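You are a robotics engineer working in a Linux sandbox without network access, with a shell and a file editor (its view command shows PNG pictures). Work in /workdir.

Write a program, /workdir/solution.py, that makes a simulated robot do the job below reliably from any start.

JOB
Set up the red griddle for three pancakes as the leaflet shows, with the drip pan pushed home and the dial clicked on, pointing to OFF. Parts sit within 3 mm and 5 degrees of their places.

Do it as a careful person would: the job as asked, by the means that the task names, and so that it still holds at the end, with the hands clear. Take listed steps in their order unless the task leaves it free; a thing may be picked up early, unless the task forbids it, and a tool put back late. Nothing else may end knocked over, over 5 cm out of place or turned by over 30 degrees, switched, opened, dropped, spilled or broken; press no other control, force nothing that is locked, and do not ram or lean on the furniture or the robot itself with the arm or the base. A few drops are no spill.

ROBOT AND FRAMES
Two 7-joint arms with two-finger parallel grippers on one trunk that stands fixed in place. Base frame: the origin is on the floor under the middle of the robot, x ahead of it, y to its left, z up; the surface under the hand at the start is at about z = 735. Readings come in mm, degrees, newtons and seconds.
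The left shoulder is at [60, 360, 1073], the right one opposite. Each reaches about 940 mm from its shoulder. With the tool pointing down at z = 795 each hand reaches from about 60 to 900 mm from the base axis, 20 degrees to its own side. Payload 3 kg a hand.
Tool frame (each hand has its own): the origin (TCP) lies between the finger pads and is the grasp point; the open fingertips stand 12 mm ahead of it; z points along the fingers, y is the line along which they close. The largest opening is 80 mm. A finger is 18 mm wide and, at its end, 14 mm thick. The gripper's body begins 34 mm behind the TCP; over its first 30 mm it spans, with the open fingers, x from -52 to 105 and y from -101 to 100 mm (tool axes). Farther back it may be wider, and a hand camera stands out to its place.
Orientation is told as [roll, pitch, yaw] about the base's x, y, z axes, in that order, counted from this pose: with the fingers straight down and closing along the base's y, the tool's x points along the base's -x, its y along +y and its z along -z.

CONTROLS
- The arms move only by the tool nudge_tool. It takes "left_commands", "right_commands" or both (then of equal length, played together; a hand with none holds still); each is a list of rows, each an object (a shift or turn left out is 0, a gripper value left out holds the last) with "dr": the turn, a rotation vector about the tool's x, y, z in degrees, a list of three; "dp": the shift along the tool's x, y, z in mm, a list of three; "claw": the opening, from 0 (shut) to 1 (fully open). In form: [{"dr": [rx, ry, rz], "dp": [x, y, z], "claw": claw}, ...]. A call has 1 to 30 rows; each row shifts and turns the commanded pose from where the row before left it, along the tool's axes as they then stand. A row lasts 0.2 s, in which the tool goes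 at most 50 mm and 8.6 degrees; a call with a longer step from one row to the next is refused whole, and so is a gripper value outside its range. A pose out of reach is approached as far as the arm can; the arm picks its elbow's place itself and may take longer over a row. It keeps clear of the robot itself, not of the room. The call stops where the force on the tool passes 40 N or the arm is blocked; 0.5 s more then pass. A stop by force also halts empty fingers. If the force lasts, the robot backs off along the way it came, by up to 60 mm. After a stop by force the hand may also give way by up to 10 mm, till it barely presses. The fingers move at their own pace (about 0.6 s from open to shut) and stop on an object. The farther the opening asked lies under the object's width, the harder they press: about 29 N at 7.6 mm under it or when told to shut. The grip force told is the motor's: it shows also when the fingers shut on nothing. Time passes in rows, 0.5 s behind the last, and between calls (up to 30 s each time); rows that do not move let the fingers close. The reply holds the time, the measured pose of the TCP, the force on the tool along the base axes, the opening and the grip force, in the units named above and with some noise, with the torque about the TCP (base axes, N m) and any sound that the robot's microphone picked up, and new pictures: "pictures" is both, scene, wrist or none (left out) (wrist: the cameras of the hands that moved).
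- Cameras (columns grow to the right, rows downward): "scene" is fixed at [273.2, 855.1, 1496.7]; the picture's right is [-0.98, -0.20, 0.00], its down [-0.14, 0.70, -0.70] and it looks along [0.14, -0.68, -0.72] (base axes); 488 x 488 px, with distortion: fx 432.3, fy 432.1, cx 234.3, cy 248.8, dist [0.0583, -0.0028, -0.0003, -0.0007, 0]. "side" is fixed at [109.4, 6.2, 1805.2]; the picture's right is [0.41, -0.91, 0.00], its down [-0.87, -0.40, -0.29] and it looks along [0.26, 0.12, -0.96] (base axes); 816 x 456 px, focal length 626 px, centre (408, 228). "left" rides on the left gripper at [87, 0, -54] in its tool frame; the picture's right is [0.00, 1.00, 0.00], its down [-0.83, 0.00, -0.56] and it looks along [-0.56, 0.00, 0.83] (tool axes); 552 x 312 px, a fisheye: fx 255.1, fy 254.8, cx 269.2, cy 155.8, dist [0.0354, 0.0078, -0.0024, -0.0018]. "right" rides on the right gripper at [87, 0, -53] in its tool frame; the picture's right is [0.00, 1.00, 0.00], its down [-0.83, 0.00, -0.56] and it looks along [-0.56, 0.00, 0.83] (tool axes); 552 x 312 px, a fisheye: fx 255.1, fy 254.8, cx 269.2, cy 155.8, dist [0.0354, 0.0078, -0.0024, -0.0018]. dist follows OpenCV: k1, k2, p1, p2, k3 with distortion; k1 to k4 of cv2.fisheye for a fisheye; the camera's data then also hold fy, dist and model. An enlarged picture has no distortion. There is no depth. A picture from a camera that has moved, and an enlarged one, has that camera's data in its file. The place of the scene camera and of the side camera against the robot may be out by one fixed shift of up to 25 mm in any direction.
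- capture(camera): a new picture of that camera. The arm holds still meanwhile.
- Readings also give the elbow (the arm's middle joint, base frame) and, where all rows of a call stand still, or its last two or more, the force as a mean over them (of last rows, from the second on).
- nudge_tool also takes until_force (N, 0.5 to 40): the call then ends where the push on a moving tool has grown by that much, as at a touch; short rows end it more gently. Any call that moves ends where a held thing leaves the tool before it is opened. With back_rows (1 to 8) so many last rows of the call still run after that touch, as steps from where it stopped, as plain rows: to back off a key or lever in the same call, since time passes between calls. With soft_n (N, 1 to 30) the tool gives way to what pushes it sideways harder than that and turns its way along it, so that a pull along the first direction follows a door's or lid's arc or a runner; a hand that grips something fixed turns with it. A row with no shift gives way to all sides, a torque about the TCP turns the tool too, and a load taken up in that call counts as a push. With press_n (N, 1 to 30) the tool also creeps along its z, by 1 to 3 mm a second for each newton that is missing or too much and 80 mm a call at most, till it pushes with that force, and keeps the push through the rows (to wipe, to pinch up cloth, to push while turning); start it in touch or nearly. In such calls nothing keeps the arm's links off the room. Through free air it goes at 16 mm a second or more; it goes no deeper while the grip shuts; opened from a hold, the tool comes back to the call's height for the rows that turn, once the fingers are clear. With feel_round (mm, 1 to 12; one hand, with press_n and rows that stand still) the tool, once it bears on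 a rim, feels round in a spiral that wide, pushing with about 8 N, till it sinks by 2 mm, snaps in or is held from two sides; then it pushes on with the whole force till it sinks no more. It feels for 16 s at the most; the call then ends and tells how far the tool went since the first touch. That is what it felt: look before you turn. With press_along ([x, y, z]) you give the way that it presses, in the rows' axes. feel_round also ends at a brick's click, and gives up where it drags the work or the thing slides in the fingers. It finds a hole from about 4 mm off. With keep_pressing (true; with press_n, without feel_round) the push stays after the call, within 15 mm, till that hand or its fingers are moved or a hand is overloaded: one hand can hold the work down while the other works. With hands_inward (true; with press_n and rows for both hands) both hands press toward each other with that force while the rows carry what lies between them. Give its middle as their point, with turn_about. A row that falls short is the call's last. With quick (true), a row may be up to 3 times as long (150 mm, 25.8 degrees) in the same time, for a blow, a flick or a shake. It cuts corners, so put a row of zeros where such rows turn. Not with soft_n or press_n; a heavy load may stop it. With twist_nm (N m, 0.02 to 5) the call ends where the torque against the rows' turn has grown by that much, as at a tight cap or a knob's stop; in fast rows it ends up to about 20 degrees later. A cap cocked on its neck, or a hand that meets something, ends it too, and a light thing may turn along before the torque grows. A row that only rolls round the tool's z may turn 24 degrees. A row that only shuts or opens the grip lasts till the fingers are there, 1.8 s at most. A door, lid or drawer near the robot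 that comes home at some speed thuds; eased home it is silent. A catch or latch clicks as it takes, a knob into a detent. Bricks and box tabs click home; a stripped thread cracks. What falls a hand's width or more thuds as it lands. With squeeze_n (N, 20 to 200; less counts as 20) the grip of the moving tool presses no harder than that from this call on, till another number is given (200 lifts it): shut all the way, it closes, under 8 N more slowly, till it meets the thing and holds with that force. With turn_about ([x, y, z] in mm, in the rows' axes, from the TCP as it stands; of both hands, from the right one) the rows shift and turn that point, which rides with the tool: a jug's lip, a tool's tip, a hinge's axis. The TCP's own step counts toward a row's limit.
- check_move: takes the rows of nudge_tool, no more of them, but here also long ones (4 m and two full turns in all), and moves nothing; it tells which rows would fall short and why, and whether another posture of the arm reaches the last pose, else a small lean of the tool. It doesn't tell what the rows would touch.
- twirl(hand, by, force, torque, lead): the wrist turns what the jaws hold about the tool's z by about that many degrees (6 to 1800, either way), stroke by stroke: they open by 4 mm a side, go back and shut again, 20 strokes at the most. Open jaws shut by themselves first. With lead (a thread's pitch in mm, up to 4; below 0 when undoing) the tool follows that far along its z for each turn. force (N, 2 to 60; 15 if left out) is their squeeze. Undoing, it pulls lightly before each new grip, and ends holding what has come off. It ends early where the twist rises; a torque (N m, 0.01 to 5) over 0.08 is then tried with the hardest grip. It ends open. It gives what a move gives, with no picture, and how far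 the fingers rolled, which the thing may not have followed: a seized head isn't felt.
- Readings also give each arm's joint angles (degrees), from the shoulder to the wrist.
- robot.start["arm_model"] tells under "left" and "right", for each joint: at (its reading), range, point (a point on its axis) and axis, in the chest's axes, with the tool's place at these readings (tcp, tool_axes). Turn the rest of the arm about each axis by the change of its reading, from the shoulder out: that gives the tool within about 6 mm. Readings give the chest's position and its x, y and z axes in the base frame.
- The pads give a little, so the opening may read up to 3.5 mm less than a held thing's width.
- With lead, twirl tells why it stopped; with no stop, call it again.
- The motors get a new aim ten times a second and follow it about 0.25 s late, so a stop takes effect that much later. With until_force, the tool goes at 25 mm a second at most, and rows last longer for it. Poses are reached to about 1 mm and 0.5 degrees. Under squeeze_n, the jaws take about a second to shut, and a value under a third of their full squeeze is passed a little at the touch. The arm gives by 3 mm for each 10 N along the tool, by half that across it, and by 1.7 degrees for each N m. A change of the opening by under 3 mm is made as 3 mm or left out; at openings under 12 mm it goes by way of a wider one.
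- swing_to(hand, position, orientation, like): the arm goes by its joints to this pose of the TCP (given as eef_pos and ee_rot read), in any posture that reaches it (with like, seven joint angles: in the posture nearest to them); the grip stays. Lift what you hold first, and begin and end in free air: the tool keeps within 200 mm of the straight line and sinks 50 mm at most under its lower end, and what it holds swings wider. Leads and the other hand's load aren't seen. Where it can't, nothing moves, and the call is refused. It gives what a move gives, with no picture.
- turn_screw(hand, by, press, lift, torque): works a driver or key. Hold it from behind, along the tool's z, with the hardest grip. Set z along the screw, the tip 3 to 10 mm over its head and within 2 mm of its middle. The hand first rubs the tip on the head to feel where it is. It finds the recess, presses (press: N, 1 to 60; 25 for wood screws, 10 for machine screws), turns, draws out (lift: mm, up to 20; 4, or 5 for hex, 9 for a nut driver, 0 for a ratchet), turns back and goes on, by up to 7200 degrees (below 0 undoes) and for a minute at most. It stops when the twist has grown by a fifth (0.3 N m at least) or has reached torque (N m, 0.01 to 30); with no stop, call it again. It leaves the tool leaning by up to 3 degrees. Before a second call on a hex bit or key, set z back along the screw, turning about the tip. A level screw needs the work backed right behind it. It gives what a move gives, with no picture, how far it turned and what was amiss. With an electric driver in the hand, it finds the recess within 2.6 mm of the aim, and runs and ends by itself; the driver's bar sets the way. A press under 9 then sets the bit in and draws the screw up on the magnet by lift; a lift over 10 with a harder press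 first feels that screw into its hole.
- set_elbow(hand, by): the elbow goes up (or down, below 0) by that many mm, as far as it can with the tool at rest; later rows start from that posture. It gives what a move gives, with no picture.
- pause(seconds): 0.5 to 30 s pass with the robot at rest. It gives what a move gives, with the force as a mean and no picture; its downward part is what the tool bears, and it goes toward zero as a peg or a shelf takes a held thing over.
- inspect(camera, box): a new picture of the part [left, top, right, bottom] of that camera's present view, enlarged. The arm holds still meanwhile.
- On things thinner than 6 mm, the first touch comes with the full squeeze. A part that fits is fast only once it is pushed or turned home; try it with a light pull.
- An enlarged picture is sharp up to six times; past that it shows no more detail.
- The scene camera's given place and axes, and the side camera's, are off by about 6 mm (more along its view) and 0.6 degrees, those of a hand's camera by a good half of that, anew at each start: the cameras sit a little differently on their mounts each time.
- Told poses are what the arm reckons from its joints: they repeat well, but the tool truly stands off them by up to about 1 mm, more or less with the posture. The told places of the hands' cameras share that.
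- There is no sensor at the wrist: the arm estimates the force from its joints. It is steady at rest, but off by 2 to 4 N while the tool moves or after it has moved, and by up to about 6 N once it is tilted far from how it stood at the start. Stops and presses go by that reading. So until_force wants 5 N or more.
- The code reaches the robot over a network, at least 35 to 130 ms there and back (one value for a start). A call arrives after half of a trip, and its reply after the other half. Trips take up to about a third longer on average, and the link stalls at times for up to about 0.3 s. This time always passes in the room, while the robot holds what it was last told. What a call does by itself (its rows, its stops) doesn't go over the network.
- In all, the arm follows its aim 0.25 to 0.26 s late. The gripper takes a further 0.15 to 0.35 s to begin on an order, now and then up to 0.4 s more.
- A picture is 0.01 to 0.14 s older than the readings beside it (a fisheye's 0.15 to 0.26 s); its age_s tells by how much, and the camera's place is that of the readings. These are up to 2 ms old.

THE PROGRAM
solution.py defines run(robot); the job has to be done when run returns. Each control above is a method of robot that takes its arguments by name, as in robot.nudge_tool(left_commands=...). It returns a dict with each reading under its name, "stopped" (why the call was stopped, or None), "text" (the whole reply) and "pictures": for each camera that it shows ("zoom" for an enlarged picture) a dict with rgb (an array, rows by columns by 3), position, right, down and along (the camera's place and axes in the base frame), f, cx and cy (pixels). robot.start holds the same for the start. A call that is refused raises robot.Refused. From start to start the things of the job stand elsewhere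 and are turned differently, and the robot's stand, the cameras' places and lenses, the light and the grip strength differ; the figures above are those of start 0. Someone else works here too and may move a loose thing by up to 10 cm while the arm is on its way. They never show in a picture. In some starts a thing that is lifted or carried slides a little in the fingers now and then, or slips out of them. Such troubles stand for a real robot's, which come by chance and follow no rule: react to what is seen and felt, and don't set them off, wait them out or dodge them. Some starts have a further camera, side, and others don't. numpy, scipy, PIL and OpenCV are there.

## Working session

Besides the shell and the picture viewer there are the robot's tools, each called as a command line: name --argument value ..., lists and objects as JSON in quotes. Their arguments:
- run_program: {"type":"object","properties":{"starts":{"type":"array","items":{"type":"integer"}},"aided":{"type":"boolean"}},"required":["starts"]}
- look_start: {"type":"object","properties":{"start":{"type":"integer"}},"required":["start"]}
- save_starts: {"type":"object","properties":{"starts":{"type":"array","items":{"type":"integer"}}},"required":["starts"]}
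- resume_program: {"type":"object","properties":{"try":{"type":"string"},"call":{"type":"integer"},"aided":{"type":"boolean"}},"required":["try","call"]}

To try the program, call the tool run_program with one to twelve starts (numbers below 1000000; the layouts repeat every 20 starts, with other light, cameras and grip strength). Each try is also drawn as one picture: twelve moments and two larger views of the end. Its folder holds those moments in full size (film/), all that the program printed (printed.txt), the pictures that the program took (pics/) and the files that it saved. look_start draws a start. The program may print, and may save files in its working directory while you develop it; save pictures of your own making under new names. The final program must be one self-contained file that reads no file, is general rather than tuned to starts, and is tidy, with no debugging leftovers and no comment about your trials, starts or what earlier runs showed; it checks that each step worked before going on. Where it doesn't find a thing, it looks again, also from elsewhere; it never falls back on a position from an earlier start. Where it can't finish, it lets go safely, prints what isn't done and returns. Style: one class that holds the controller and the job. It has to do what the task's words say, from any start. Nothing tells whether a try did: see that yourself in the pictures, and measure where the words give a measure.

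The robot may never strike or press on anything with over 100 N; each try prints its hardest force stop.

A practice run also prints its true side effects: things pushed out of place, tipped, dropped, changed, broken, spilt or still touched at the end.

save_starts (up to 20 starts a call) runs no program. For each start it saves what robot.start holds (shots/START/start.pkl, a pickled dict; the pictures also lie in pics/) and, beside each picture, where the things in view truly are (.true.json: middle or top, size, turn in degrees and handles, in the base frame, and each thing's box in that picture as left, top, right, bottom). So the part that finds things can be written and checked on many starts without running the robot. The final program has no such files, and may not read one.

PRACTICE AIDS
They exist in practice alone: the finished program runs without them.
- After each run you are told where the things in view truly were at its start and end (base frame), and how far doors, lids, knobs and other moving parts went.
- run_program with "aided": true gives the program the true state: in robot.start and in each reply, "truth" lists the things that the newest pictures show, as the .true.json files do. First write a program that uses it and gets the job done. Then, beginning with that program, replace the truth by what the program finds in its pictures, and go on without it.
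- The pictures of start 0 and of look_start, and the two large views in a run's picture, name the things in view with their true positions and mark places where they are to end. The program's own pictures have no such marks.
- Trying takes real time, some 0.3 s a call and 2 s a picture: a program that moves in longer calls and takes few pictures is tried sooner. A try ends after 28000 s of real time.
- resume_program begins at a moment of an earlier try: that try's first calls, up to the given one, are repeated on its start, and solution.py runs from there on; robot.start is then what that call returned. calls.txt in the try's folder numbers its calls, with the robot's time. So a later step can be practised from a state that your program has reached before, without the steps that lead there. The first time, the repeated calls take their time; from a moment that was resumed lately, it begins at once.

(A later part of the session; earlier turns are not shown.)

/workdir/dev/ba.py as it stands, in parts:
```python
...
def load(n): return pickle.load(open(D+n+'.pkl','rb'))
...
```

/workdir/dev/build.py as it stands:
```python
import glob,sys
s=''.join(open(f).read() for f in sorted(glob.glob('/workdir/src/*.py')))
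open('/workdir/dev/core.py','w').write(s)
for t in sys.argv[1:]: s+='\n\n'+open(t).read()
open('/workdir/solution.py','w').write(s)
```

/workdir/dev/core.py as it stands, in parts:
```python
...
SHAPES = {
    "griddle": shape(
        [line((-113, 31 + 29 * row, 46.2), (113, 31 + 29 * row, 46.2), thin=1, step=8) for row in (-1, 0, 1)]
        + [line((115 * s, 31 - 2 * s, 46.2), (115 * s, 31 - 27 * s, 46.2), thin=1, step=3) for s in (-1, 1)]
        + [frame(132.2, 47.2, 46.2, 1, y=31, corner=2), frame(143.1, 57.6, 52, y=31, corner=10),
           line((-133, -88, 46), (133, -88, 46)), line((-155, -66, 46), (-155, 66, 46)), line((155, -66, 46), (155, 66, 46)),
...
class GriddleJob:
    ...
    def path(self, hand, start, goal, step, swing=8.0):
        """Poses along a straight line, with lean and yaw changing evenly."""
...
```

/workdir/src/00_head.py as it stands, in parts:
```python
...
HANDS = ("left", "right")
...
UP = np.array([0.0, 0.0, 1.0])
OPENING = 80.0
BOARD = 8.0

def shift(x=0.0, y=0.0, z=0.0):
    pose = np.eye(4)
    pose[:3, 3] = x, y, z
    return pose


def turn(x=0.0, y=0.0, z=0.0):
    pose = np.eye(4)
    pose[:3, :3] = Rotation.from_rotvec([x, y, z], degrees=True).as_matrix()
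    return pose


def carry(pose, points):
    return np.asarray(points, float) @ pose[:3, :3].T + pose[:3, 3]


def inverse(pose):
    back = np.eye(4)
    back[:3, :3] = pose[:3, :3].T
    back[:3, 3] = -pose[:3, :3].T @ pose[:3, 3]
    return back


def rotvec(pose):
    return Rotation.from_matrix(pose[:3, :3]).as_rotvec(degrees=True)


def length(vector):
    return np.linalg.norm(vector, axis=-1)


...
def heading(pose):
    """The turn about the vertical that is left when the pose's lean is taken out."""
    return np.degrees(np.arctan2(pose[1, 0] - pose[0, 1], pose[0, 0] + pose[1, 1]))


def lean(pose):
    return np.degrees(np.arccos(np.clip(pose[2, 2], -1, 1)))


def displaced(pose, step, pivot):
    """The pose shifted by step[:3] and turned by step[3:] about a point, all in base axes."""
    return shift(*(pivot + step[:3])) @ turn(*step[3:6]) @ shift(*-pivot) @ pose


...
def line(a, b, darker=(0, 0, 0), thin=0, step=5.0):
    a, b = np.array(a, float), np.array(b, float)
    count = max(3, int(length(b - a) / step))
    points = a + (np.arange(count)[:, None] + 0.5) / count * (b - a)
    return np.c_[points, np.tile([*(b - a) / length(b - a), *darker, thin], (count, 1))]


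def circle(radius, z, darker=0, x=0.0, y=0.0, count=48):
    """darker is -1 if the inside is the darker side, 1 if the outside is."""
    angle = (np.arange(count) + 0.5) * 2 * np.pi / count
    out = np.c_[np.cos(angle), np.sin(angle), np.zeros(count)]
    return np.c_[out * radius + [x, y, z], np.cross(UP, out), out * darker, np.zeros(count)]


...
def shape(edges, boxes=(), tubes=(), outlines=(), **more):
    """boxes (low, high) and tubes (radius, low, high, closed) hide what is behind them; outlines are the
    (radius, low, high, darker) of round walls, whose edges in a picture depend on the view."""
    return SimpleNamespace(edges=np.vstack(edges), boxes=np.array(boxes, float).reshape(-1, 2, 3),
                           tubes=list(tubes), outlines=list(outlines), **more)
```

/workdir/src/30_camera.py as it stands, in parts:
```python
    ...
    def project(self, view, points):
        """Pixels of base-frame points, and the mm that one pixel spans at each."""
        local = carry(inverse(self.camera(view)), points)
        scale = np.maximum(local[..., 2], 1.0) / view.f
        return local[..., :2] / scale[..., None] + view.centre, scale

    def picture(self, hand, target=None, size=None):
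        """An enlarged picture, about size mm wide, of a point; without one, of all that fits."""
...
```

run_program --starts '[0,1,2,3]' --aided true

```text
start 0: the program ran to its end; ended at 56 s after 45 calls; force stops 0; side effects: none; picture: runs/005_start0/film.png
truly, at the start (base frame, mm): red griddle middle [506.0, 177.0, 765.0], turned -89.0 degrees; griddle plate middle [445.0, 555.0, 758.0], turned 0.0 degrees; pancake ring middle [344.0, 291.0, 755.0], turned -49.0 degrees; paper collar middle [362.0, 53.0, 761.0], turned -3.0 degrees; steam cover middle [268.0, -147.0, 786.0], turned 104.0 degrees; pancake ring middle [393.0, 418.0, 763.0], turned -115.0 degrees; paper collar middle [486.0, -133.0, 769.0], turned 116.0 degrees; steam cover middle [440.0, -288.0, 786.0], turned -164.0 degrees; pancake ring middle [575.0, 421.0, 763.0], turned -90.0 degrees; paper collar middle [605.0, -96.0, 769.0], turned -15.0 degrees; steam cover middle [607.0, -190.0, 788.0], turned 174.0 degrees; drip pan middle [388.0, -47.0, 754.0], turned -90.0 degrees; heat dial middle [388.0, -143.0, 752.0], turned -29.0 degrees; leaflet middle [755.0, 185.0, 868.0], turned -94.0 degrees; white prep board middle [445.0, -143.0, 739.0], turned -90.0 degrees; beater whisk middle [685.0, -361.0, 819.0], turned -90.0 degrees
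truly, at the end (base frame, mm): red griddle middle [506.0, 177.0, 765.0], turned -89.0 degrees; griddle plate middle [445.0, 555.0, 758.0], turned 0.0 degrees; pancake ring middle [344.0, 291.0, 755.0], turned -49.0 degrees; paper collar middle [362.0, 53.0, 761.0], turned -3.0 degrees; steam cover middle [268.0, -147.0, 786.0], turned 104.0 degrees; pancake ring middle [393.0, 418.0, 763.0], turned -115.0 degrees; paper collar middle [486.0, -133.0, 769.0], turned 116.0 degrees; steam cover middle [440.0, -288.0, 786.0], turned -164.0 degrees; pancake ring middle [575.0, 421.0, 763.0], turned -90.0 degrees; paper collar middle [605.0, -96.0, 769.0], turned -15.0 degrees; steam cover middle [607.0, -190.0, 788.0], turned 174.0 degrees; drip pan middle [388.0, -47.0, 754.0], turned -90.0 degrees; heat dial middle [388.0, -143.0, 752.0], turned -29.0 degrees; beater jar middle [585.0, -545.0, 791.0], turned -90.0 degrees; white prep board middle [445.0, 493.0, 739.0], turned -90.0 degrees; wooden crank knob middle [560.0, -440.0, 753.0], turned -90.0 degrees
left True None [ 527.  179. 1090.] 0.0 [11.4, 5.8, 7.1, 105.9, 6.7, 91.5, 17.5]
left True None [ 507.  176. 1011.] 0.0 [11.8, 6.3, 7.6, 117.5, 7.5, 79.3, 16.7]
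left True None [ 500.  159. 1010.] 0.42 [11.5, -5.8, 7.4, 135.4, 25.2, 53.4, 72.7]
left True None [410. 176. 990.] 0.01 [17.9, -20.5, 10.3, 153.1, 4.4, 46.7, 24.6]
left True None [ 499.  194. 1010.] 0.0 [19.1, -1.6, 6.4, 128.1, -14.2, 68.2, -37.4]
left True None [ 534.  316. 1040.] 0.0 [8.2, 1.6, -3.6, 118.7, 1.8, 79.8, 3.9]
left True None [ 419.  316. 1040.] 0.0 [8.4, -10.8, -2.8, 133.2, 2.2, 87.8, 5.1]
left True None [ 419.  476. 1040.] 0.0 [-0.9, -9.1, -12.8, 131.2, -8.6, 87.4, -10.4]
left True None [ 534.  476. 1040.] 0.0 [-0.1, 3.5, -12.2, 116.5, -3.6, 80.0, -11.2]
left True None [ 534.  636. 1040.] 0.0 [-9.6, 13.1, -19.0, 104.9, -5.4, 80.6, -27.1]
left True None [ 419.  636. 1040.] 0.0 [-10.2, 1.3, -20.9, 120.2, -14.4, 85.2, -26.3]
right True None [428. 176. 998.] 0.0 [29.5, 25.8, 29.3, 97.3, -10.1, 62.2, 61.7]
right True None [449.  78. 982.] 0.0 [11.7, 12.0, 37.2, 121.6, -8.5, 43.6, -6.3]
right True None [533. 104. 998.] 0.0 [14.1, 30.1, 37.8, 93.8, -23.8, 65.8, -51.1]
right True None [ 497.  161. 1011.] 0.62 [34.5, 44.2, 27.1, 63.1, -19.5, 95.9, -0.6]
right True None [ 534.   36. 1040.] 0.0 [18.9, 25.5, 21.0, 88.0, 4.0, 84.1, 38.6]
right True None [ 419.   36. 1040.] 0.0 [18.4, 14.2, 24.5, 105.1, 14.2, 84.8, 39.1]
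right True None [ 419. -124. 1040.] 0.0 [9.3, -1.8, 17.7, 123.5, 13.9, 85.8, 22.2]
right True None [ 534. -124. 1040.] 0.0 [8.5, 9.8, 16.0, 108.7, 5.8, 80.2, 23.0]
right True None [ 534. -284. 1040.] 0.0 [-0.2, 2.3, 8.3, 117.8, 2.5, 80.1, 7.5]
right True None [ 419. -284. 1040.] 0.0 [0.6, -10.3, 8.5, 132.5, 5.7, 87.8, 6.4]

start 1: the program ran to its end; ended at 59 s after 45 calls; force stops 0; side effects: none; picture: runs/005_start1/film.png
truly, at the start (base frame, mm): red griddle middle [551.0, 225.0, 765.0], turned -90.0 degrees; griddle plate middle [603.0, 634.0, 758.0], turned 169.0 degrees; pancake ring middle [375.0, 349.0, 755.0], turned 62.0 degrees; paper collar middle [413.0, -93.0, 769.0], turned -172.0 degrees; steam cover middle [393.0, -222.0, 788.0], turned 69.0 degrees; pancake ring middle [436.0, 475.0, 763.0], turned 36.0 degrees; paper collar middle [520.0, -91.0, 769.0], turned 21.0 degrees; steam cover middle [495.0, -179.0, 788.0], turned -90.0 degrees; pancake ring middle [633.0, 438.0, 763.0], turned 106.0 degrees; paper collar middle [672.0, -55.0, 767.0], turned -115.0 degrees; steam cover middle [602.0, -222.0, 788.0], turned -115.0 degrees; drip pan middle [369.0, 70.0, 751.0], turned 24.0 degrees; heat dial middle [457.0, 24.0, 752.0], turned -173.0 degrees; leaflet middle [827.0, 271.0, 868.0], turned -94.0 degrees; beater whisk middle [735.0, -311.0, 819.0], turned -90.0 degrees; white prep board middle [495.0, -93.0, 739.0], turned -90.0 degrees
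truly, at the end (base frame, mm): red griddle middle [551.0, 225.0, 765.0], turned -90.0 degrees; griddle plate middle [603.0, 634.0, 758.0], turned 169.0 degrees; pancake ring middle [375.0, 349.0, 755.0], turned 62.0 degrees; paper collar middle [413.0, -93.0, 769.0], turned -172.0 degrees; steam cover middle [393.0, -222.0, 788.0], turned 69.0 degrees; pancake ring middle [436.0, 475.0, 763.0], turned 36.0 degrees; paper collar middle [520.0, -91.0, 769.0], turned 21.0 degrees; steam cover middle [495.0, -179.0, 788.0], turned -90.0 degrees; pancake ring middle [633.0, 438.0, 763.0], turned 106.0 degrees; paper collar middle [672.0, -55.0, 767.0], turned -115.0 degrees; steam cover middle [602.0, -222.0, 788.0], turned -115.0 degrees; drip pan middle [369.0, 70.0, 751.0], turned 24.0 degrees; heat dial middle [457.0, 24.0, 752.0], turned -173.0 degrees; white prep board middle [495.0, 543.0, 739.0], turned -90.0 degrees; beater jar middle [635.0, -495.0, 791.0], turned -90.0 degrees; brass pinion middle [603.0, -605.0, 743.0], turned -90.0 degrees
left True None [ 528.  179. 1090.] 0.0 [10.0, 5.7, 8.4, 106.1, 6.8, 91.3, 17.4]
left True None [ 553.  224. 1011.] 0.0 [7.6, 11.4, 6.1, 110.3, 4.6, 82.0, 12.4]
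left True None [ 545.  207. 1010.] 0.21 [8.0, -0.7, 3.9, 128.9, 22.8, 57.1, 68.1]
left True None [455. 224. 990.] 0.0 [12.6, -16.3, 6.5, 149.6, 2.1, 45.7, 17.9]
left True None [ 544.  242. 1010.] 0.0 [14.0, 2.5, 4.8, 123.5, -16.3, 67.5, -43.4]
left True None [ 579.  364. 1040.] 0.0 [4.6, 8.9, -5.3, 109.2, 0.6, 82.2, -0.8]
left True None [ 465.  364. 1040.] 0.0 [4.6, -3.8, -5.1, 125.5, -0.5, 88.1, -0.3]
left True None [ 465.  524. 1040.] 0.0 [-4.2, 0.9, -13.8, 120.0, -8.8, 88.4, -15.5]
left True None [ 579.  524. 1040.] 0.0 [-4.1, 13.2, -12.5, 103.8, -2.9, 82.8, -15.8]
left True None [ 579.  684. 1040.] 0.0 [-14.6, 24.7, -17.5, 88.3, -3.4, 85.4, -31.0]
left True None [ 465.  684. 1040.] 0.0 [-13.8, 12.6, -20.2, 106.4, -12.5, 87.2, -31.3]
right True None [474. 225. 998.] 0.16 [36.0, 38.0, 24.8, 77.0, -12.0, 70.3, 60.9]
right True None [494. 126. 982.] 0.0 [16.7, 24.0, 34.5, 105.9, -16.0, 49.5, -2.0]
right True None [578. 152. 998.] 0.3 [21.9, 43.2, 35.5, 72.4, -28.4, 74.5, -51.6]
right False None [ 542.  209. 1011.] 1.53 [43.0, 64.5, 24.1, 26.0, -24.5, 105.4, -22.3]
right True None [ 579.   85. 1040.] 0.58 [25.6, 39.6, 17.7, 65.2, 1.8, 91.9, 40.8]
right True None [ 465.   85. 1040.] 0.0 [23.7, 26.6, 21.6, 87.5, 11.5, 89.8, 43.0]
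right True None [ 465.  -75. 1040.] 0.0 [13.1, 8.9, 17.0, 110.6, 12.2, 87.3, 27.1]
right True None [ 579.  -75. 1040.] 0.0 [13.3, 21.1, 14.7, 93.1, 4.3, 84.6, 26.7]
right True None [ 579. -235. 1040.] 0.0 [3.9, 11.2, 8.8, 106.3, 2.5, 82.4, 12.0]
right True None [ 465. -235. 1040.] 0.0 [4.2, -1.1, 9.5, 122.2, 7.1, 88.5, 11.6]

start 2: the program ran to its end; ended at 62 s after 45 calls; force stops 0; side effects: none; picture: runs/005_start2/film.png
truly, at the start (base frame, mm): red griddle middle [594.0, 228.0, 765.0], turned -91.0 degrees; griddle plate middle [645.0, 647.0, 758.0], turned -171.0 degrees; pancake ring middle [440.0, 475.0, 763.0], turned -90.0 degrees; paper collar middle [437.0, -79.0, 769.0], turned -90.0 degrees; steam cover middle [433.0, -179.0, 788.0], turned -90.0 degrees; pancake ring middle [525.0, 442.0, 763.0], turned -25.0 degrees; paper collar middle [545.0, -82.0, 769.0], turned -90.0 degrees; steam cover middle [556.0, -237.0, 786.0], turned -104.0 degrees; pancake ring middle [662.0, 448.0, 763.0], turned -115.0 degrees; paper collar middle [685.0, -79.0, 769.0], turned -94.0 degrees; steam cover middle [683.0, -188.0, 788.0], turned -88.0 degrees; drip pan middle [488.0, 3.0, 754.0], turned -90.0 degrees; heat dial middle [610.0, 34.0, 752.0], turned 109.0 degrees; white prep board middle [545.0, -93.0, 739.0], turned -90.0 degrees; beater whisk middle [785.0, -311.0, 819.0], turned -90.0 degrees; wooden crank knob middle [660.0, -390.0, 753.0], turned -90.0 degrees
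truly, at the end (base frame, mm): red griddle middle [594.0, 228.0, 765.0], turned -91.0 degrees; griddle plate middle [645.0, 647.0, 758.0], turned -171.0 degrees; pancake ring middle [440.0, 475.0, 763.0], turned -90.0 degrees; paper collar middle [437.0, -79.0, 769.0], turned -90.0 degrees; steam cover middle [433.0, -179.0, 788.0], turned -90.0 degrees; pancake ring middle [525.0, 442.0, 763.0], turned -25.0 degrees; paper collar middle [545.0, -82.0, 769.0], turned -90.0 degrees; steam cover middle [556.0, -237.0, 786.0], turned -104.0 degrees; pancake ring middle [662.0, 448.0, 763.0], turned -115.0 degrees; paper collar middle [685.0, -79.0, 769.0], turned -94.0 degrees; steam cover middle [683.0, -188.0, 788.0], turned -88.0 degrees; drip pan middle [488.0, 3.0, 754.0], turned -90.0 degrees; heat dial middle [610.0, 34.0, 752.0], turned 109.0 degrees; white prep board middle [545.0, 543.0, 739.0], turned -90.0 degrees; beater jar middle [685.0, -495.0, 791.0], turned -90.0 degrees; brass pinion middle [653.0, -605.0, 743.0], turned -90.0 degrees
left True None [ 528.  180. 1090.] 0.0 [7.9, 5.7, 10.6, 106.2, 6.5, 91.1, 17.2]
left True None [ 596.  228. 1011.] 0.0 [5.2, 18.3, 7.7, 100.6, 3.0, 84.7, 12.4]
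left True None [ 588.  210. 1010.] 0.17 [6.9, 5.9, 3.8, 120.5, 21.8, 58.9, 68.4]
left True None [498. 228. 990.] 0.0 [10.2, -9.4, 6.7, 142.5, 1.3, 46.1, 16.1]
left True None [ 587.  245. 1010.] 0.0 [10.5, 8.8, 7.0, 115.2, -17.6, 69.1, -44.3]
left True None [ 622.  368. 1040.] 0.0 [2.3, 16.4, -3.4, 98.8, 0.9, 84.8, -1.3]
left True None [ 508.  368. 1040.] 0.0 [2.6, 3.5, -3.4, 116.5, -0.4, 90.1, -0.6]
left True None [ 508.  528. 1040.] 0.0 [-6.3, 8.1, -11.2, 110.9, -7.2, 90.4, -16.0]
left True None [ 622.  528. 1040.] 0.0 [-6.4, 20.3, -9.7, 93.6, -2.3, 85.5, -15.8]
left True None [ 622.  688. 1040.] 0.24 [-17.3, 32.8, -13.9, 75.2, -2.5, 90.4, -29.9]
left True None [ 508.  688. 1040.] 0.0 [-16.2, 19.3, -16.7, 96.5, -10.4, 90.6, -30.9]
right True None [517. 227. 998.] 0.56 [37.4, 44.1, 22.0, 66.0, -12.3, 74.7, 57.7]
right True None [538. 129. 981.] 0.0 [17.9, 29.6, 32.0, 97.1, -17.3, 52.9, -4.7]
right True None [621. 156. 998.] 0.76 [25.9, 51.5, 32.5, 56.5, -28.9, 80.5, -56.1]
right False None [ 585.  212. 1011.] 1.95 [37.2, 63.7, 27.1, 29.7, -27.5, 96.9, -42.7]
right True None [ 622.   87. 1040.] 1.08 [28.1, 54.9, 17.6, 38.2, -1.7, 103.9, 40.3]
right True None [ 508.   87. 1040.] 0.2 [21.3, 34.6, 24.4, 75.9, 7.1, 94.4, 43.6]
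right True None [ 508.  -73. 1040.] 0.0 [8.8, 16.0, 20.7, 101.5, 9.1, 89.8, 28.1]
right True None [ 622.  -73. 1040.] 0.01 [10.7, 29.2, 17.9, 81.4, 0.8, 88.4, 27.7]
right True None [ 622. -233. 1040.] 0.0 [0.2, 19.4, 13.0, 94.9, 0.2, 86.1, 13.1]
right True None [ 508. -233. 1040.] 0.0 [-0.3, 6.0, 13.8, 113.6, 5.4, 89.7, 12.3]

start 3: the program ran to its end; ended at 59 s after 45 calls; force stops 0; side effects: none; picture: runs/005_start3/film.png
truly, at the start (base frame, mm): red griddle middle [518.0, 165.0, 765.0], turned -95.0 degrees; griddle plate middle [545.0, 598.0, 758.0], turned 12.0 degrees; pancake ring middle [353.0, 352.0, 761.0], turned -126.0 degrees; paper collar middle [336.0, 52.0, 761.0], turned -179.0 degrees; steam cover middle [278.0, -274.0, 785.0], turned 131.0 degrees; pancake ring middle [459.0, 392.0, 763.0], turned 78.0 degrees; paper collar middle [445.0, -132.0, 769.0], turned -90.0 degrees; steam cover middle [478.0, -241.0, 788.0], turned 151.0 degrees; pancake ring middle [550.0, 425.0, 763.0], turned -90.0 degrees; paper collar middle [582.0, -66.0, 769.0], turned -87.0 degrees; steam cover middle [589.0, -273.0, 785.0], turned 179.0 degrees; drip pan middle [329.0, -62.0, 754.0], turned 130.0 degrees; heat dial middle [515.0, -47.0, 752.0], turned -65.0 degrees; beater whisk middle [685.0, -361.0, 819.0], turned -90.0 degrees; whisk rack middle [685.0, -395.0, 800.0], turned -90.0 degrees; beater whisk middle [685.0, -429.0, 819.0], turned -90.0 degrees
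truly, at the end (base frame, mm): red griddle middle [518.0, 165.0, 765.0], turned -95.0 degrees; griddle plate middle [545.0, 598.0, 758.0], turned 12.0 degrees; pancake ring middle [353.0, 352.0, 761.0], turned -126.0 degrees; paper collar middle [336.0, 52.0, 761.0], turned -179.0 degrees; steam cover middle [278.0, -274.0, 785.0], turned 131.0 degrees; pancake ring middle [459.0, 392.0, 763.0], turned 78.0 degrees; paper collar middle [445.0, -132.0, 769.0], turned -90.0 degrees; steam cover middle [478.0, -241.0, 788.0], turned 151.0 degrees; pancake ring middle [550.0, 425.0, 763.0], turned -90.0 degrees; paper collar middle [582.0, -66.0, 769.0], turned -87.0 degrees; steam cover middle [589.0, -273.0, 785.0], turned 179.0 degrees; drip pan middle [329.0, -62.0, 754.0], turned 130.0 degrees; heat dial middle [515.0, -47.0, 752.0], turned -65.0 degrees; beater jar middle [585.0, -545.0, 791.0], turned -90.0 degrees; white prep board middle [445.0, 493.0, 739.0], turned -90.0 degrees; wooden crank knob middle [560.0, -440.0, 753.0], turned -90.0 degrees
left True None [ 528.  179. 1090.] 0.0 [8.0, 5.8, 10.6, 106.1, 6.5, 91.2, 17.7]
left True None [ 519.  164. 1011.] 0.0 [9.1, 8.8, 11.4, 114.0, 6.6, 80.1, 18.1]
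left True None [ 512.  147. 1010.] 0.43 [9.5, -3.5, 10.2, 132.8, 25.2, 53.4, 74.0]
left True None [422. 164. 990.] 0.0 [15.8, -17.7, 12.9, 150.4, 5.0, 46.3, 24.6]
left True None [ 511.  182. 1010.] 0.0 [16.2, 1.1, 10.0, 124.8, -14.3, 69.0, -36.8]
left True None [ 546.  304. 1040.] 0.0 [6.1, 3.8, -0.2, 115.9, 1.8, 80.4, 5.5]
left True None [ 431.  304. 1040.] 0.0 [6.4, -8.7, 0.3, 131.0, 3.4, 87.7, 5.8]
left True None [ 431.  464. 1040.] 0.0 [-2.6, -7.2, -9.5, 129.3, -7.1, 87.7, -9.8]
left True None [ 546.  464. 1040.] 0.0 [-2.1, 4.9, -8.9, 114.5, -2.9, 80.5, -10.2]
left True None [ 546.  624. 1040.] 0.0 [-11.2, 13.7, -15.7, 103.7, -5.6, 81.1, -25.0]
left True None [ 431.  624. 1040.] 0.0 [-11.7, 2.3, -17.6, 118.7, -13.7, 86.3, -25.3]
right True None [441. 164. 999.] 0.0 [27.2, 25.4, 29.9, 97.8, -9.8, 62.3, 60.0]
right True None [462.  66. 982.] 0.0 [9.8, 12.3, 37.6, 121.1, -9.0, 44.1, -7.7]
right True None [545.  93. 999.] 0.0 [12.3, 29.8, 38.1, 94.4, -24.0, 65.2, -52.0]
right True None [ 510.  149. 1011.] 0.6 [32.8, 44.0, 27.5, 63.6, -19.8, 95.6, -2.0]
right True None [ 547.   24. 1041.] 0.0 [15.9, 26.2, 23.3, 87.3, 2.1, 84.4, 37.9]
right True None [ 432.   24. 1040.] 0.0 [14.7, 14.8, 26.7, 104.6, 13.1, 85.4, 38.1]
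right True None [ 432. -136. 1040.] 0.0 [5.5, -0.9, 19.8, 122.3, 12.7, 86.5, 21.2]
right True None [ 547. -136. 1041.] 0.0 [5.1, 11.3, 18.1, 106.9, 4.6, 81.0, 22.3]
right True None [ 547. -296. 1041.] 0.0 [-3.7, 3.9, 10.5, 115.7, 1.6, 80.2, 6.0]
right True None [ 432. -296. 1040.] 0.0 [-3.1, -8.5, 10.4, 130.4, 5.1, 88.0, 5.5]
```

```bash
cd /workdir; ls runs; cat runs/*_start2/printed.txt
```

```text
002_start0
003_start0
004_start0
005_start0
005_start1
005_start2
005_start3
left True None [ 528.  180. 1090.] 0.0 [7.9, 5.7, 10.6, 106.2, 6.5, 91.1, 17.2]
left True None [ 596.  228. 1011.] 0.0 [5.2, 18.3, 7.7, 100.6, 3.0, 84.7, 12.4]
left True None [ 588.  210. 1010.] 0.17 [6.9, 5.9, 3.8, 120.5, 21.8, 58.9, 68.4]
left True None [498. 228. 990.] 0.0 [10.2, -9.4, 6.7, 142.5, 1.3, 46.1, 16.1]
left True None [ 587.  245. 1010.] 0.0 [10.5, 8.8, 7.0, 115.2, -17.6, 69.1, -44.3]
left True None [ 622.  368. 1040.] 0.0 [2.3, 16.4, -3.4, 98.8, 0.9, 84.8, -1.3]
left True None [ 508.  368. 1040.] 0.0 [2.6, 3.5, -3.4, 116.5, -0.4, 90.1, -0.6]
left True None [ 508.  528. 1040.] 0.0 [-6.3, 8.1, -11.2, 110.9, -7.2, 90.4, -16.0]
left True None [ 622.  528. 1040.] 0.0 [-6.4, 20.3, -9.7, 93.6, -2.3, 85.5, -15.8]
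left True None [ 622.  688. 1040.] 0.24 [-17.3, 32.8, -13.9, 75.2, -2.5, 90.4, -29.9]
left True None [ 508.  688. 1040.] 0.0 [-16.2, 19.3, -16.7, 96.5, -10.4, 90.6, -30.9]
right True None [517. 227. 998.] 0.56 [37.4, 44.1, 22.0, 66.0, -12.3, 74.7, 57.7]
right True None [538. 129. 981.] 0.0 [17.9, 29.6, 32.0, 97.1, -17.3, 52.9, -4.7]
right True None [621. 156. 998.] 0.76 [25.9, 51.5, 32.5, 56.5, -28.9, 80.5, -56.1]
right False None [ 585.  212. 1011.] 1.95 [37.2, 63.7, 27.1, 29.7, -27.5, 96.9, -42.7]
right True None [ 622.   87. 1040.] 1.08 [28.1, 54.9, 17.6, 38.2, -1.7, 103.9, 40.3]
right True None [ 508.   87. 1040.] 0.2 [21.3, 34.6, 24.4, 75.9, 7.1, 94.4, 43.6]
right True None [ 508.  -73. 1040.] 0.0 [8.8, 16.0, 20.7, 101.5, 9.1, 89.8, 28.1]
right True None [ 622.  -73. 1040.] 0.01 [10.7, 29.2, 17.9, 81.4, 0.8, 88.4, 27.7]
right True None [ 622. -233. 1040.] 0.0 [0.2, 19.4, 13.0, 94.9, 0.2, 86.1, 13.1]
right True None [ 508. -233. 1040.] 0.0 [-0.3, 6.0, 13.8, 113.6, 5.4, 89.7, 12.3]
```

```bash
cd /workdir
cat > /tmp/v.py <<'E'
import pickle,cv2,numpy as np
rows=[]
for s in (1,3):
    d=pickle.load(open(f'/workdir/runs/005_start{s}/survey.pkl','rb'))
    vs=[d['sur_left'][2],d['sur_left'][4],d['sur_right'][1],d['sur_right'][4]]
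    rows.append(np.hstack([cv2.resize(v.rgb[::-1,::-1,::-1],(400,400),interpolation=cv2.INTER_AREA) for v in vs]))
cv2.imwrite('/tmp/a.png',np.vstack(rows))
E
python3 /tmp/v.py
```

```text
(no output)
```

View /tmp/a.png

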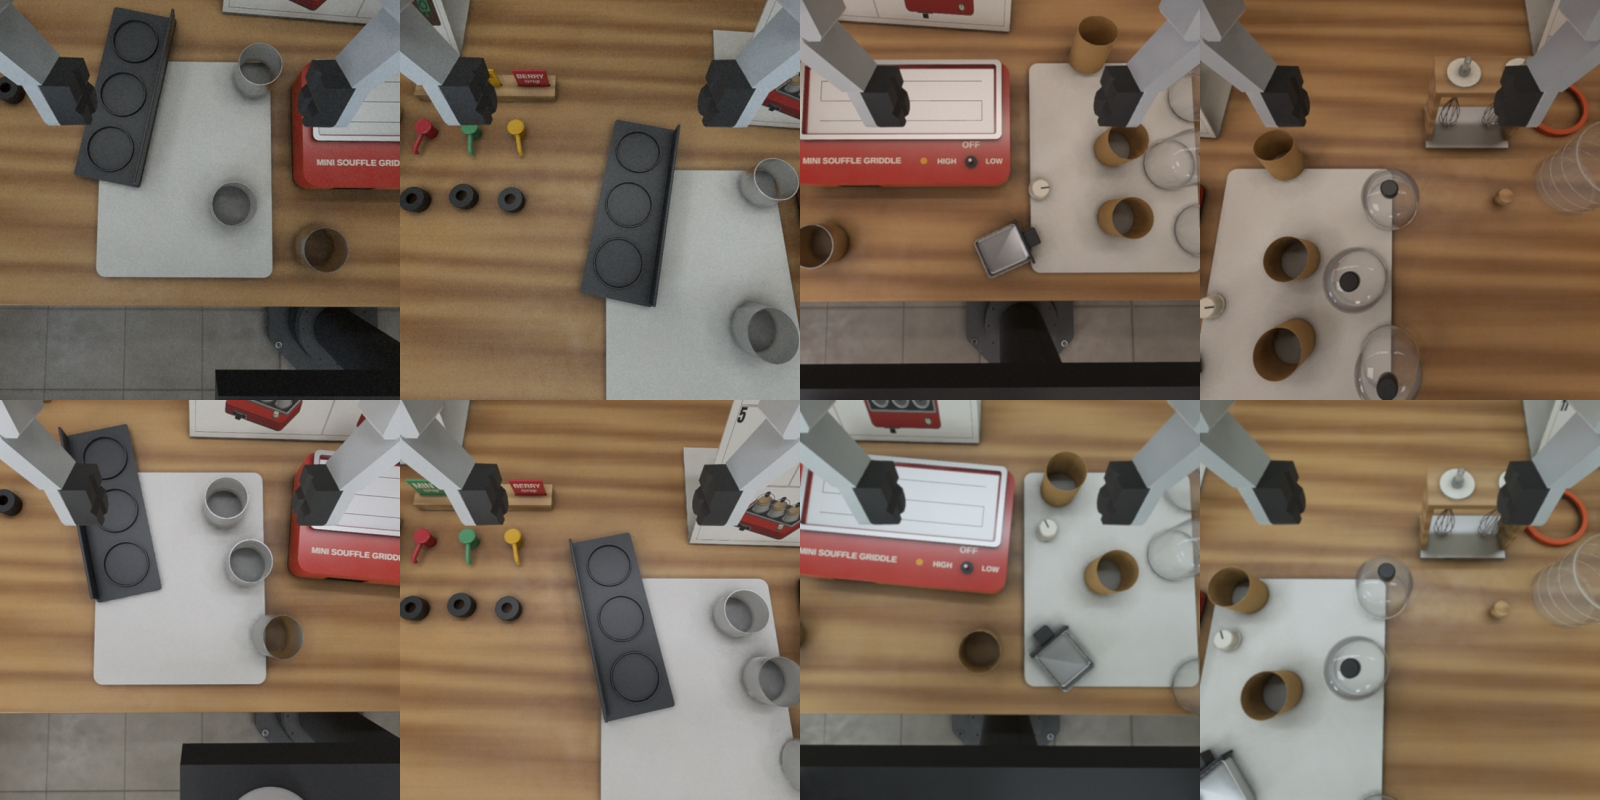

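```bash
cd /workdir; cat >> src/00_head.py <<'E'
def gripper(width, margin=0.0):
    """The hand as boxes in its tool frame: two fingers, the body, the box on its back, the camera and the wrist."""
    boxes = [[(-26, -101, -100), (26, 101, -34)], [(-52, -21, -82), (-25, 21, -47)], [(25, -8, -90), (75, 8, -58)],
             [(72, -22, -76), (106, 22, -38)], [(-46, -46, -200), (46, 46, -100)]]
    for half, inner, outer, low, high in ((9, 0, 14, -7, 12), (10, 4, 19, -16, -7), (11, 9, 25, -26, -16), (12, 15, 26, -36, -26)):
        for s in (-1, 1):
            ys = sorted((s * (width / 2 + inner), s * (width / 2 + outer)))
            boxes.append([(-half, ys[0], low), (half, ys[1], high)])
    return np.array(boxes, float) + np.array([[-margin], [margin]])


def crosses(start, end, boxes, tubes=()):
    """Which of the rays from the points start to the point end pass through a box or a tube's wall."""
    way = end - start
    way = np.where(abs(way) < 1e-9, 1e-9, way)
    limits = (boxes[:, :, None] - start) / way
    enter, leave = limits.min(1).max(2), limits.max(1).min(2)
    hit = ((enter < leave) & (leave > 0) & (enter < 1)).any(0)
    a, b, c = (way[:, :2] ** 2).sum(1), (way[:, :2] * start[:, :2]).sum(1), (start[:, :2] ** 2).sum(1)
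    for radius, low, high, closed in tubes:
        root = b * b - a * (c - radius ** 2)
        near, far = ((-b + s * np.sqrt(np.maximum(root, 0))) / a for s in (-1, 1))
        first, last = np.sort([(low - start[:, 2]) / way[:, 2], (high - start[:, 2]) / way[:, 2]], axis=0)
        first = np.maximum(first, 0)
        if closed:
            hit |= (root > 0) & (np.maximum(near, first) < np.minimum(far, last))
        else:
            hit |= (root > 0) & (((near > first) & (near < last)) | ((far > first) & (far < last)))
    return hit


E
cat >> src/30_camera.py <<'E'
    @staticmethod
    def slopes(view, blur):
        """The colour gradients of a picture at one blur, and the size of those that are only grain."""
        if blur not in view.cache:
            image = cv2.GaussianBlur(np.sqrt(view.rgb.astype(np.float32) / 255), (0, 0), blur)
            dx, dy = (cv2.Sobel(image, cv2.CV_32F, k, 1 - k, scale=blur / 8) for k in (1, 0))
            grain = np.percentile(np.sqrt((dx[::4, ::4] ** 2 + dy[::4, ::4] ** 2).sum(2)), 30)
            view.cache[blur] = dx, dy, 2 * float(grain) + 0.002
        return view.cache[blur]

    def directions(self, view, spread):
        """Per pixel, the doubled angle of the edges within spread pixels, as a vector whose length is their certainty."""
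        if ("directions", spread) not in view.cache:
            dx, dy, grain = self.slopes(view, 1.0)
            xx, yy, xy = (dx * dx).sum(2), (dy * dy).sum(2), (dx * dy).sum(2)
            field = np.dstack([xx - yy, 2 * xy, xx + yy]) / np.sqrt(xx + yy + grain ** 2)[..., None]
            field = cv2.GaussianBlur(field, (0, 0), spread)
            view.cache["directions", spread] = field[..., :2] / (field[..., 2:] + grain)
        return view.cache["directions", spread]

    @staticmethod
    def sample(image, pixels):
        flat = pixels.reshape(-1, 2).astype(np.float32)
        padded = np.resize(flat, (len(flat) // 1024 + 1, 1024, 2))
        values = cv2.remap(image, padded, None, cv2.INTER_LINEAR, borderMode=cv2.BORDER_REPLICATE)
        return values.reshape(-1, *image.shape[2:])[:len(flat)].reshape(*pixels.shape[:-1], *image.shape[2:])

    def in_sight(self, view, points, others=()):
        """Which points are in the picture and hidden neither by the hand nor by others, pairs of kind and pose."""
        pixels, _ = self.project(view, points)
        seen = ((pixels > 4) & (pixels < len(view.rgb) - 5)).all(1)
        eye = self.camera(view)[:3, 3]
        solids = [(view.tool, np.delete(gripper(view.width, 1.0), (1, 2, 3, 4), axis=0), ())]
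        for pose, boxes, tubes in solids + [(pose, SHAPES[kind].boxes, SHAPES[kind].tubes) for kind, pose in others]:
            back = inverse(pose)
            seen[seen] = ~crosses(carry(back, points[seen]), carry(back, eye), boxes, tubes)
        return seen

    def edges(self, view, kind, pose, others=()):
        """The rows of a shape's edges that a view can see."""
        model = SHAPES[kind]
        eye = carry(inverse(pose), self.camera(view)[:3, 3])
        rows = [model.edges]
        for radius, low, high, darker in model.outlines:
            if length(eye[:2]) > 1.3 * radius:
                for s in (-1, 1):
                    angle = np.arctan2(eye[1], eye[0]) + s * np.arccos(radius / length(eye[:2]))
                    out = np.array([np.cos(angle), np.sin(angle), 0])
                    rows.append(line(radius * out + low * UP, radius * out + high * UP, darker * out, step=(high - low) / 9))
        rows = np.vstack(rows)
        return rows[self.in_sight(view, carry(pose, rows[:, :3]), [(kind, pose), *others])]

    def normals(self, view, points, tangents):
        pixels, scale = self.project(view, points)
        along = self.project(view, points + 0.1 * tangents)[0] - pixels
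        along /= length(along)[..., None] + 1e-12
        return pixels, np.stack([-along[..., 1], along[..., 0]], -1), scale

    # ------------------------------------------------------------------ fitting

    def match(self, view, rows, pose, reach):
        """For each row of edges, the nearby edge in the picture: its pixel, the normal and its strength (0 to 1)."""
        points = carry(pose, rows[:, :3])
        pixels, normal, scale = self.normals(view, points, rows[:, 3:6] @ pose[:3, :3].T)
        darker = self.project(view, points + 0.1 * rows[:, 6:9] @ pose[:3, :3].T)[0] - pixels
        sign = np.where(length(rows[:, 6:9]) > 0, -np.sign((darker * normal).sum(1)), 0)[:, None]
        span = max(2.0, reach / np.median(scale))
        blur = 1.0 if span < 12 else 2.0
        dx, dy, grain = self.slopes(view, blur)
        offsets = np.linspace(-span, span, int(np.clip(4 * span / blur, 12, 80)) // 2 * 2 + 1)
        across = pixels[:, None] + offsets[:, None] * normal[:, None]
        tangent = np.c_[normal[:, 1], -normal[:, 0]]
        spots = across + np.array([-2.0, 0, 2.0])[:, None, None, None] * blur * tangent[:, None]
        gx, gy = self.sample(dx, spots).mean(0), self.sample(dy, spots).mean(0)
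        over = gx * normal[:, None, :1] + gy * normal[:, None, 1:]
        aslant = gx * tangent[:, None, :1] + gy * tangent[:, None, 1:]
        response = np.maximum(length(over) - 1.5 * length(aslant), 0) * (sign * over.sum(2) >= 0)
        valley = np.gradient(over.mean(2), offsets, axis=1) * 3 * blur
        response = np.where(rows[:, 9:] > 0, np.maximum(valley, 0), response)
        left, mid, right = response[:, :-2], response[:, 1:-1], response[:, 2:]
        merit = np.sqrt(mid) * ((mid > left) & (mid >= right)) * np.exp(-0.7 * (offsets[1:-1] / span) ** 2)
        index = np.arange(len(rows)), merit.argmax(1)
        fraction = 0.5 * (left - right)[index] / np.minimum((left - 2 * mid + right)[index], -1e-9)
        found = offsets[1:-1][index[1]] + np.clip(fraction, -1, 1) * (offsets[1] - offsets[0])
        strength = (merit[index] > 0) * mid[index] ** 2 / (mid[index] ** 2 + grain ** 2)
        return pixels + found[:, None] * normal, normal, strength

    def fit(self, kind, pose, views, reach=3.0, doubt=(5, 5, 5, 5, 5, 5), others=(), calibrate=False):
        """Moves a shape onto its edges in the views. doubt says how far the first pose may be off along and about
        the base axes. With calibrate, the camera's mount is fitted too. Returns the pose and the share of edges found."""
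        hand = views[0].hand
        stiffness = 1 / np.square([*doubt, 3, 3, 3, 0.4, 0.4, 0.4])
        total = np.zeros(12)
        free = 12 if calibrate else 6
        share = 0.0
        for reach in np.geomspace(reach, 0.7, 5):
            matches = [(view, rows, *self.match(view, rows, pose, reach))
                       for view, rows in ((view, self.edges(view, kind, pose, others)) for view in views) if len(rows) > 5]
            if not matches:
                return pose, 0.0
            for _ in range(4):
                pivot = carry(pose, SHAPES[kind].middle * UP)
                jacobians, errors, weights, hits = [], [], [], []
                for view, rows, goal, normal, strength in matches:
                    camera = self.camera(view)
                    points = carry(pose, rows[:, :3])
                    local = carry(inverse(camera), points)
                    pixels, scale = self.project(view, points)
                    error = ((pixels - goal) * normal).sum(1) * scale
                    pull = np.c_[normal, -(normal * local[:, :2]).sum(1) / local[:, 2]]
                    in_base = pull @ camera[:3, :3].T
                    jacobians.append(np.c_[in_base, np.radians(np.cross(points - pivot, in_base)),
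                                           -pull, -np.radians(np.cross(local, pull))])
                    noise = np.hypot(scale, 0.25)
                    errors.append(error)
                    weights.append(strength / noise ** 2 / (1 + (error / np.maximum(0.3 * reach, 0.6 * noise)) ** 2) ** 2 / 4)
                    hits.append(strength * (abs(error) < 0.4 + noise))
                jacobian, error, weight = np.vstack(jacobians)[:, :free], np.concatenate(errors), np.concatenate(weights)
                step = -np.linalg.solve(jacobian.T * weight @ jacobian + np.diag(stiffness[:free]),
                                        jacobian.T @ (weight * error) + (stiffness * total)[:free])
                total[:free] += step
                pose = displaced(pose, step, pivot)
                if calibrate:
                    self.mount_error[hand] = self.mount_error[hand] @ shift(*step[6:9]) @ turn(*step[9:])
                share = float(np.concatenate(hits).mean())
        return pose, share

    def agreement(self, view, rows, poses, blur):
        """For each pose and row, how well the picture's edges within about blur mm run along the row (-1 to 1)."""
        turns = poses[:, :3, :3].transpose(0, 2, 1)
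        pixels, normal, scale = self.normals(view, rows[:, :3] @ turns + poses[:, None, :3, 3], rows[:, 3:6] @ turns)
        spread = float(2.0 ** np.clip(np.round(np.log2(blur / np.median(scale))), 0, 4))
        field = self.sample(self.directions(view, spread), pixels)
        return field[..., 0] * (normal[..., 0] ** 2 - normal[..., 1] ** 2) + field[..., 1] * 2 * normal[..., 0] * normal[..., 1]

    def search(self, kind, pose, views, doubt, others=(), rounds=6, count=160):
        """Tries poses at random round the given one, ever closer to the best. Returns that and its agreement."""
        doubt = np.array(doubt, float)
        pivot = carry(pose, SHAPES[kind].middle * UP)
        seen = [(view, rows[::len(rows) // 70 + 1]) for view, rows in
                ((view, self.edges(view, kind, pose, others)) for view in views) if len(rows) > 10]
        if not seen:
            return pose, 0.0
        mean, cover = np.zeros(6), np.diag(doubt ** 2)
        for blur in np.geomspace(max(doubt[0] / 2, 1.0), 0.8, rounds):
            steps = self.rng.multivariate_normal(mean, cover, count, method="cholesky")
            steps[0] = mean
            poses = np.tile(pose, (count, 1, 1))
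            turns = Rotation.from_rotvec(steps[:, 3:], degrees=True).as_matrix()
            poses[:, :3, :3] = turns @ pose[:3, :3]
            poses[:, :3, 3] = turns @ (pose[:3, 3] - pivot) + pivot + steps[:, :3]
            scores = np.hstack([self.agreement(view, rows, poses, blur) for view, rows in seen]).mean(1)
            best = np.argsort(0.004 * ((steps / doubt) ** 2).sum(1) - scores)[:count // 10]
            mean, cover = steps[best].mean(0), 1.2 * np.cov(steps[best].T) + 0.15 * cover
        return poses[best[0]], float(scores[best[0]])

E
cat > src/40_find.py <<'E'
    # ------------------------------------------------------------------ finding things

    def plan_view(self, view, low, high, z, step):
        """The picture laid on a level plane: the plane's points, their colours and which of them the view sees."""
        points = np.stack(np.meshgrid(np.arange(low[0], high[0], step), np.arange(low[1], high[1], step), [z]), -1)[:, :, 0]
        seen = self.in_sight(view, points.reshape(-1, 3)).reshape(points.shape[:2])
        return points, self.sample(view.rgb, self.project(view, points)[0]).astype(float), seen

    def spot_griddle(self, view):
        """A first pose of the griddle, from the shape of its red top; None if that isn't in the picture."""
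        points, colour, seen = self.plan_view(view, (200, -400), (950, 750), self.table + 46, 3.0)
        red = seen & (colour[..., 0] > 1.7 * colour[..., 1]) & (colour[..., 0] > 50) & (colour[..., 2] > 0.72 * colour[..., 1])
        count, labels, stats, _ = cv2.connectedComponentsWithStats(cv2.morphologyEx(red.astype(np.uint8), cv2.MORPH_CLOSE, np.ones((3, 3))))
        if count < 2 or stats[1:, cv2.CC_STAT_AREA].max() < 600:
            return None
        middle = points[labels == 1 + stats[1:, cv2.CC_STAT_AREA].argmax()].mean(0)
        poses = np.array([shift(middle[0], middle[1], self.table) @ turn(z=yaw) @ shift(x, y)
                          for yaw in range(-138, -41, 4) for x in range(-60, 61, 6) for y in range(0, 85, 6)])
        scores = self.agreement(view, SHAPES["griddle"].edges[::4], poses, 3.0).mean(1)
        tries = [self.fit("griddle", self.search("griddle", poses[i], [view], (4, 4, 2, 0.1, 0.1, 2))[0], [view], doubt=LEVEL)
                 for i in np.argsort(-scores)[:4]]
        pose, share = max(tries, key=lambda found: found[1])
        return pose if share > 0.4 else None

E
sed -i 's/^BOARD = 8.0/BOARD = 8.0\nLEVEL = (5, 5, 5, 0.02, 0.02, 3)/' src/00_head.py
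cat > dev/ol.py <<'E'
import os; os.environ['OMP_NUM_THREADS']='1'; os.environ['OPENBLAS_NUM_THREADS']='1'
import sys,pickle,glob,time; sys.path.insert(0,'/workdir/dev')
import importlib,core
from core import *
np.set_printoptions(precision=2,suppress=True,linewidth=200)
def job(s=0):
    return GriddleJob(SimpleNamespace(start=pickle.load(open(f'/workdir/shots/{s%20}/start.pkl','rb'))))
def desc(p): return f"({p[0,3]:.1f},{p[1,3]:.1f},{p[2,3]:.1f}) yaw {heading(p):.1f} lean {lean(p):.1f}"
def draw(j,view,items,others=(),size=None,gamma=0.8):
    im=(255*(view.rgb[...,::-1]/255.)**gamma).astype(np.uint8).copy()
    for n,(kind,pose) in enumerate(items):
        rows=j.edges(view,kind,pose,others)
        for u in j.project(view,carry(pose,rows[:,:3]))[0]: cv2.circle(im,tuple(np.round(u*16).astype(int).tolist()),14,[(0,255,0),(255,0,255),(0,255,255),(255,255,0)][n%4],-1,cv2.LINE_AA,4)
    im=im[::-1,::-1].copy()
    return cv2.resize(im,(size,size),interpolation=cv2.INTER_AREA) if size else im
def sheet(ims,out='/tmp/a.png',cols=3):
    ims=list(ims)
    while len(ims)%cols: ims.append(np.zeros_like(ims[0]))
    cv2.imwrite(out,np.vstack([np.hstack(ims[i:i+cols]) for i in range(0,len(ims),cols)]))
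def calib(j,d,verbose=True):
    g=j.spot_griddle(d['first'])
    if verbose: print('spot',desc(g))
    for h in HANDS:
        p=g
        for r in (6,2): p,q=j.fit('griddle',p,d['cal_'+h],r,LEVEL,calibrate=True)
        if verbose: print(h,desc(p),round(q,2),j.mount_error[h][:3,3],rotvec(j.mount_error[h]))
    return p
E
cat > /tmp/t.py <<'E'
import sys; sys.path.insert(0,'/workdir/dev')
from ol import *
for s in range(4):
    d=pickle.load(open(f'/workdir/runs/005_start{s}/survey.pkl','rb')); j=job(s); t=time.time(); p=calib(j,d); print(time.time()-t)
    for h in HANDS:
        for v in d['cal_'+h]:
            q,sh=j.fit('griddle',p,[v],2,LEVEL); print('   ',desc(q),round(sh,2))
E
python3 dev/build.py dev/t_survey.py; python3 /tmp/t.py
```

```text
spot (506.6,176.5,732.0) yaw -89.6 lean 0.0
left (505.5,177.3,734.6) yaw -89.6 lean 0.0 0.98 [ 0.32 -1.15 -3.21] [-0.05  0.08 -0.  ]
right (505.9,176.5,735.5) yaw -89.6 lean 0.0 0.97 [ 0.01  1.98 -0.91] [-0.3   0.48  0.69]
0.9928863048553467
    (505.6,177.3,734.4) yaw -89.6 lean 0.0 0.99
    (505.5,177.2,734.7) yaw -89.6 lean 0.0 1.0
    (505.5,177.3,734.6) yaw -89.5 lean 0.0 0.95
    (505.5,177.3,734.5) yaw -89.5 lean 0.0 0.99
    (505.9,176.2,735.6) yaw -89.5 lean 0.0 0.98
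    (505.9,176.7,735.3) yaw -89.5 lean 0.0 0.93
    (506.0,176.5,735.4) yaw -89.6 lean 0.0 0.98
    (505.8,176.5,735.7) yaw -89.6 lean 0.0 0.99
spot (545.0,228.0,740.6) yaw -90.4 lean 0.0
left (545.2,228.6,732.4) yaw -90.0 lean 0.0 0.68 [ 1.76 -3.65  7.16] [-0.3  -0.19 -0.5 ]
right (550.6,225.0,733.4) yaw -90.1 lean 0.0 0.93 [-0.27 -0.05 -3.57] [-0.07  0.11  0.15]
0.8887045383453369
    (552.1,225.5,732.9) yaw -90.0 lean 0.0 0.14
    (552.2,224.4,732.7) yaw -90.0 lean 0.0 0.18
    (549.7,226.0,734.0) yaw -89.7 lean 0.0 0.23
    (552.2,223.7,732.3) yaw -89.9 lean 0.0 0.74
    (550.3,225.0,733.8) yaw -90.1 lean 0.0 0.98
    (550.6,225.3,733.3) yaw -90.1 lean 0.0 0.96
    (550.5,225.0,733.2) yaw -90.1 lean 0.0 0.99
    (550.7,223.9,732.9) yaw -90.0 lean 0.0 0.99
spot (592.9,232.2,732.8) yaw -91.3 lean 0.0
left (593.2,228.4,733.8) yaw -90.6 lean 0.0 0.97 [-4.34 -1.55 -0.98] [-0.27 -0.   -0.68]
right (593.6,228.7,734.8) yaw -91.0 lean 0.0 0.96 [-0.64  1.63 -0.95] [ 0.22  0.13 -0.42]
0.8776595592498779
    (593.2,228.2,734.0) yaw -90.6 lean 0.0 0.99
    (593.2,228.5,734.0) yaw -90.7 lean 0.0 0.99
    (593.4,228.6,733.5) yaw -90.5 lean 0.0 0.92
    (593.3,228.4,733.8) yaw -90.6 lean 0.0 0.99
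    (593.7,228.8,734.6) yaw -91.0 lean 0.0 0.98
    (593.8,228.6,734.5) yaw -91.1 lean 0.0 0.95
    (593.6,228.7,734.7) yaw -91.0 lean 0.0 0.98
    (593.1,229.6,734.4) yaw -90.9 lean 0.0 0.99
spot (518.0,165.6,731.7) yaw -95.2 lean 0.0
left (517.7,164.0,734.4) yaw -94.9 lean 0.0 0.98 [-0.47 -0.48 -3.33] [-0.04 -0.13 -0.33]
right (518.2,164.8,734.5) yaw -95.0 lean 0.0 0.97 [-1.41  0.55  0.39] [-0.01  0.31 -0.2 ]
0.8758728504180908
    (517.7,163.9,734.5) yaw -94.9 lean 0.0 0.99
    (517.7,164.0,734.3) yaw -94.9 lean 0.0 0.99
    (517.9,164.1,734.2) yaw -94.8 lean 0.0 0.94
    (517.7,164.0,734.5) yaw -94.9 lean 0.0 0.99
    (518.1,165.0,734.7) yaw -95.1 lean 0.0 0.98
    (518.2,165.7,734.5) yaw -95.0 lean 0.0 0.99
    (518.1,164.9,734.5) yaw -95.0 lean 0.0 0.97
    (518.3,164.7,734.5) yaw -95.0 lean 0.0 0.99
```

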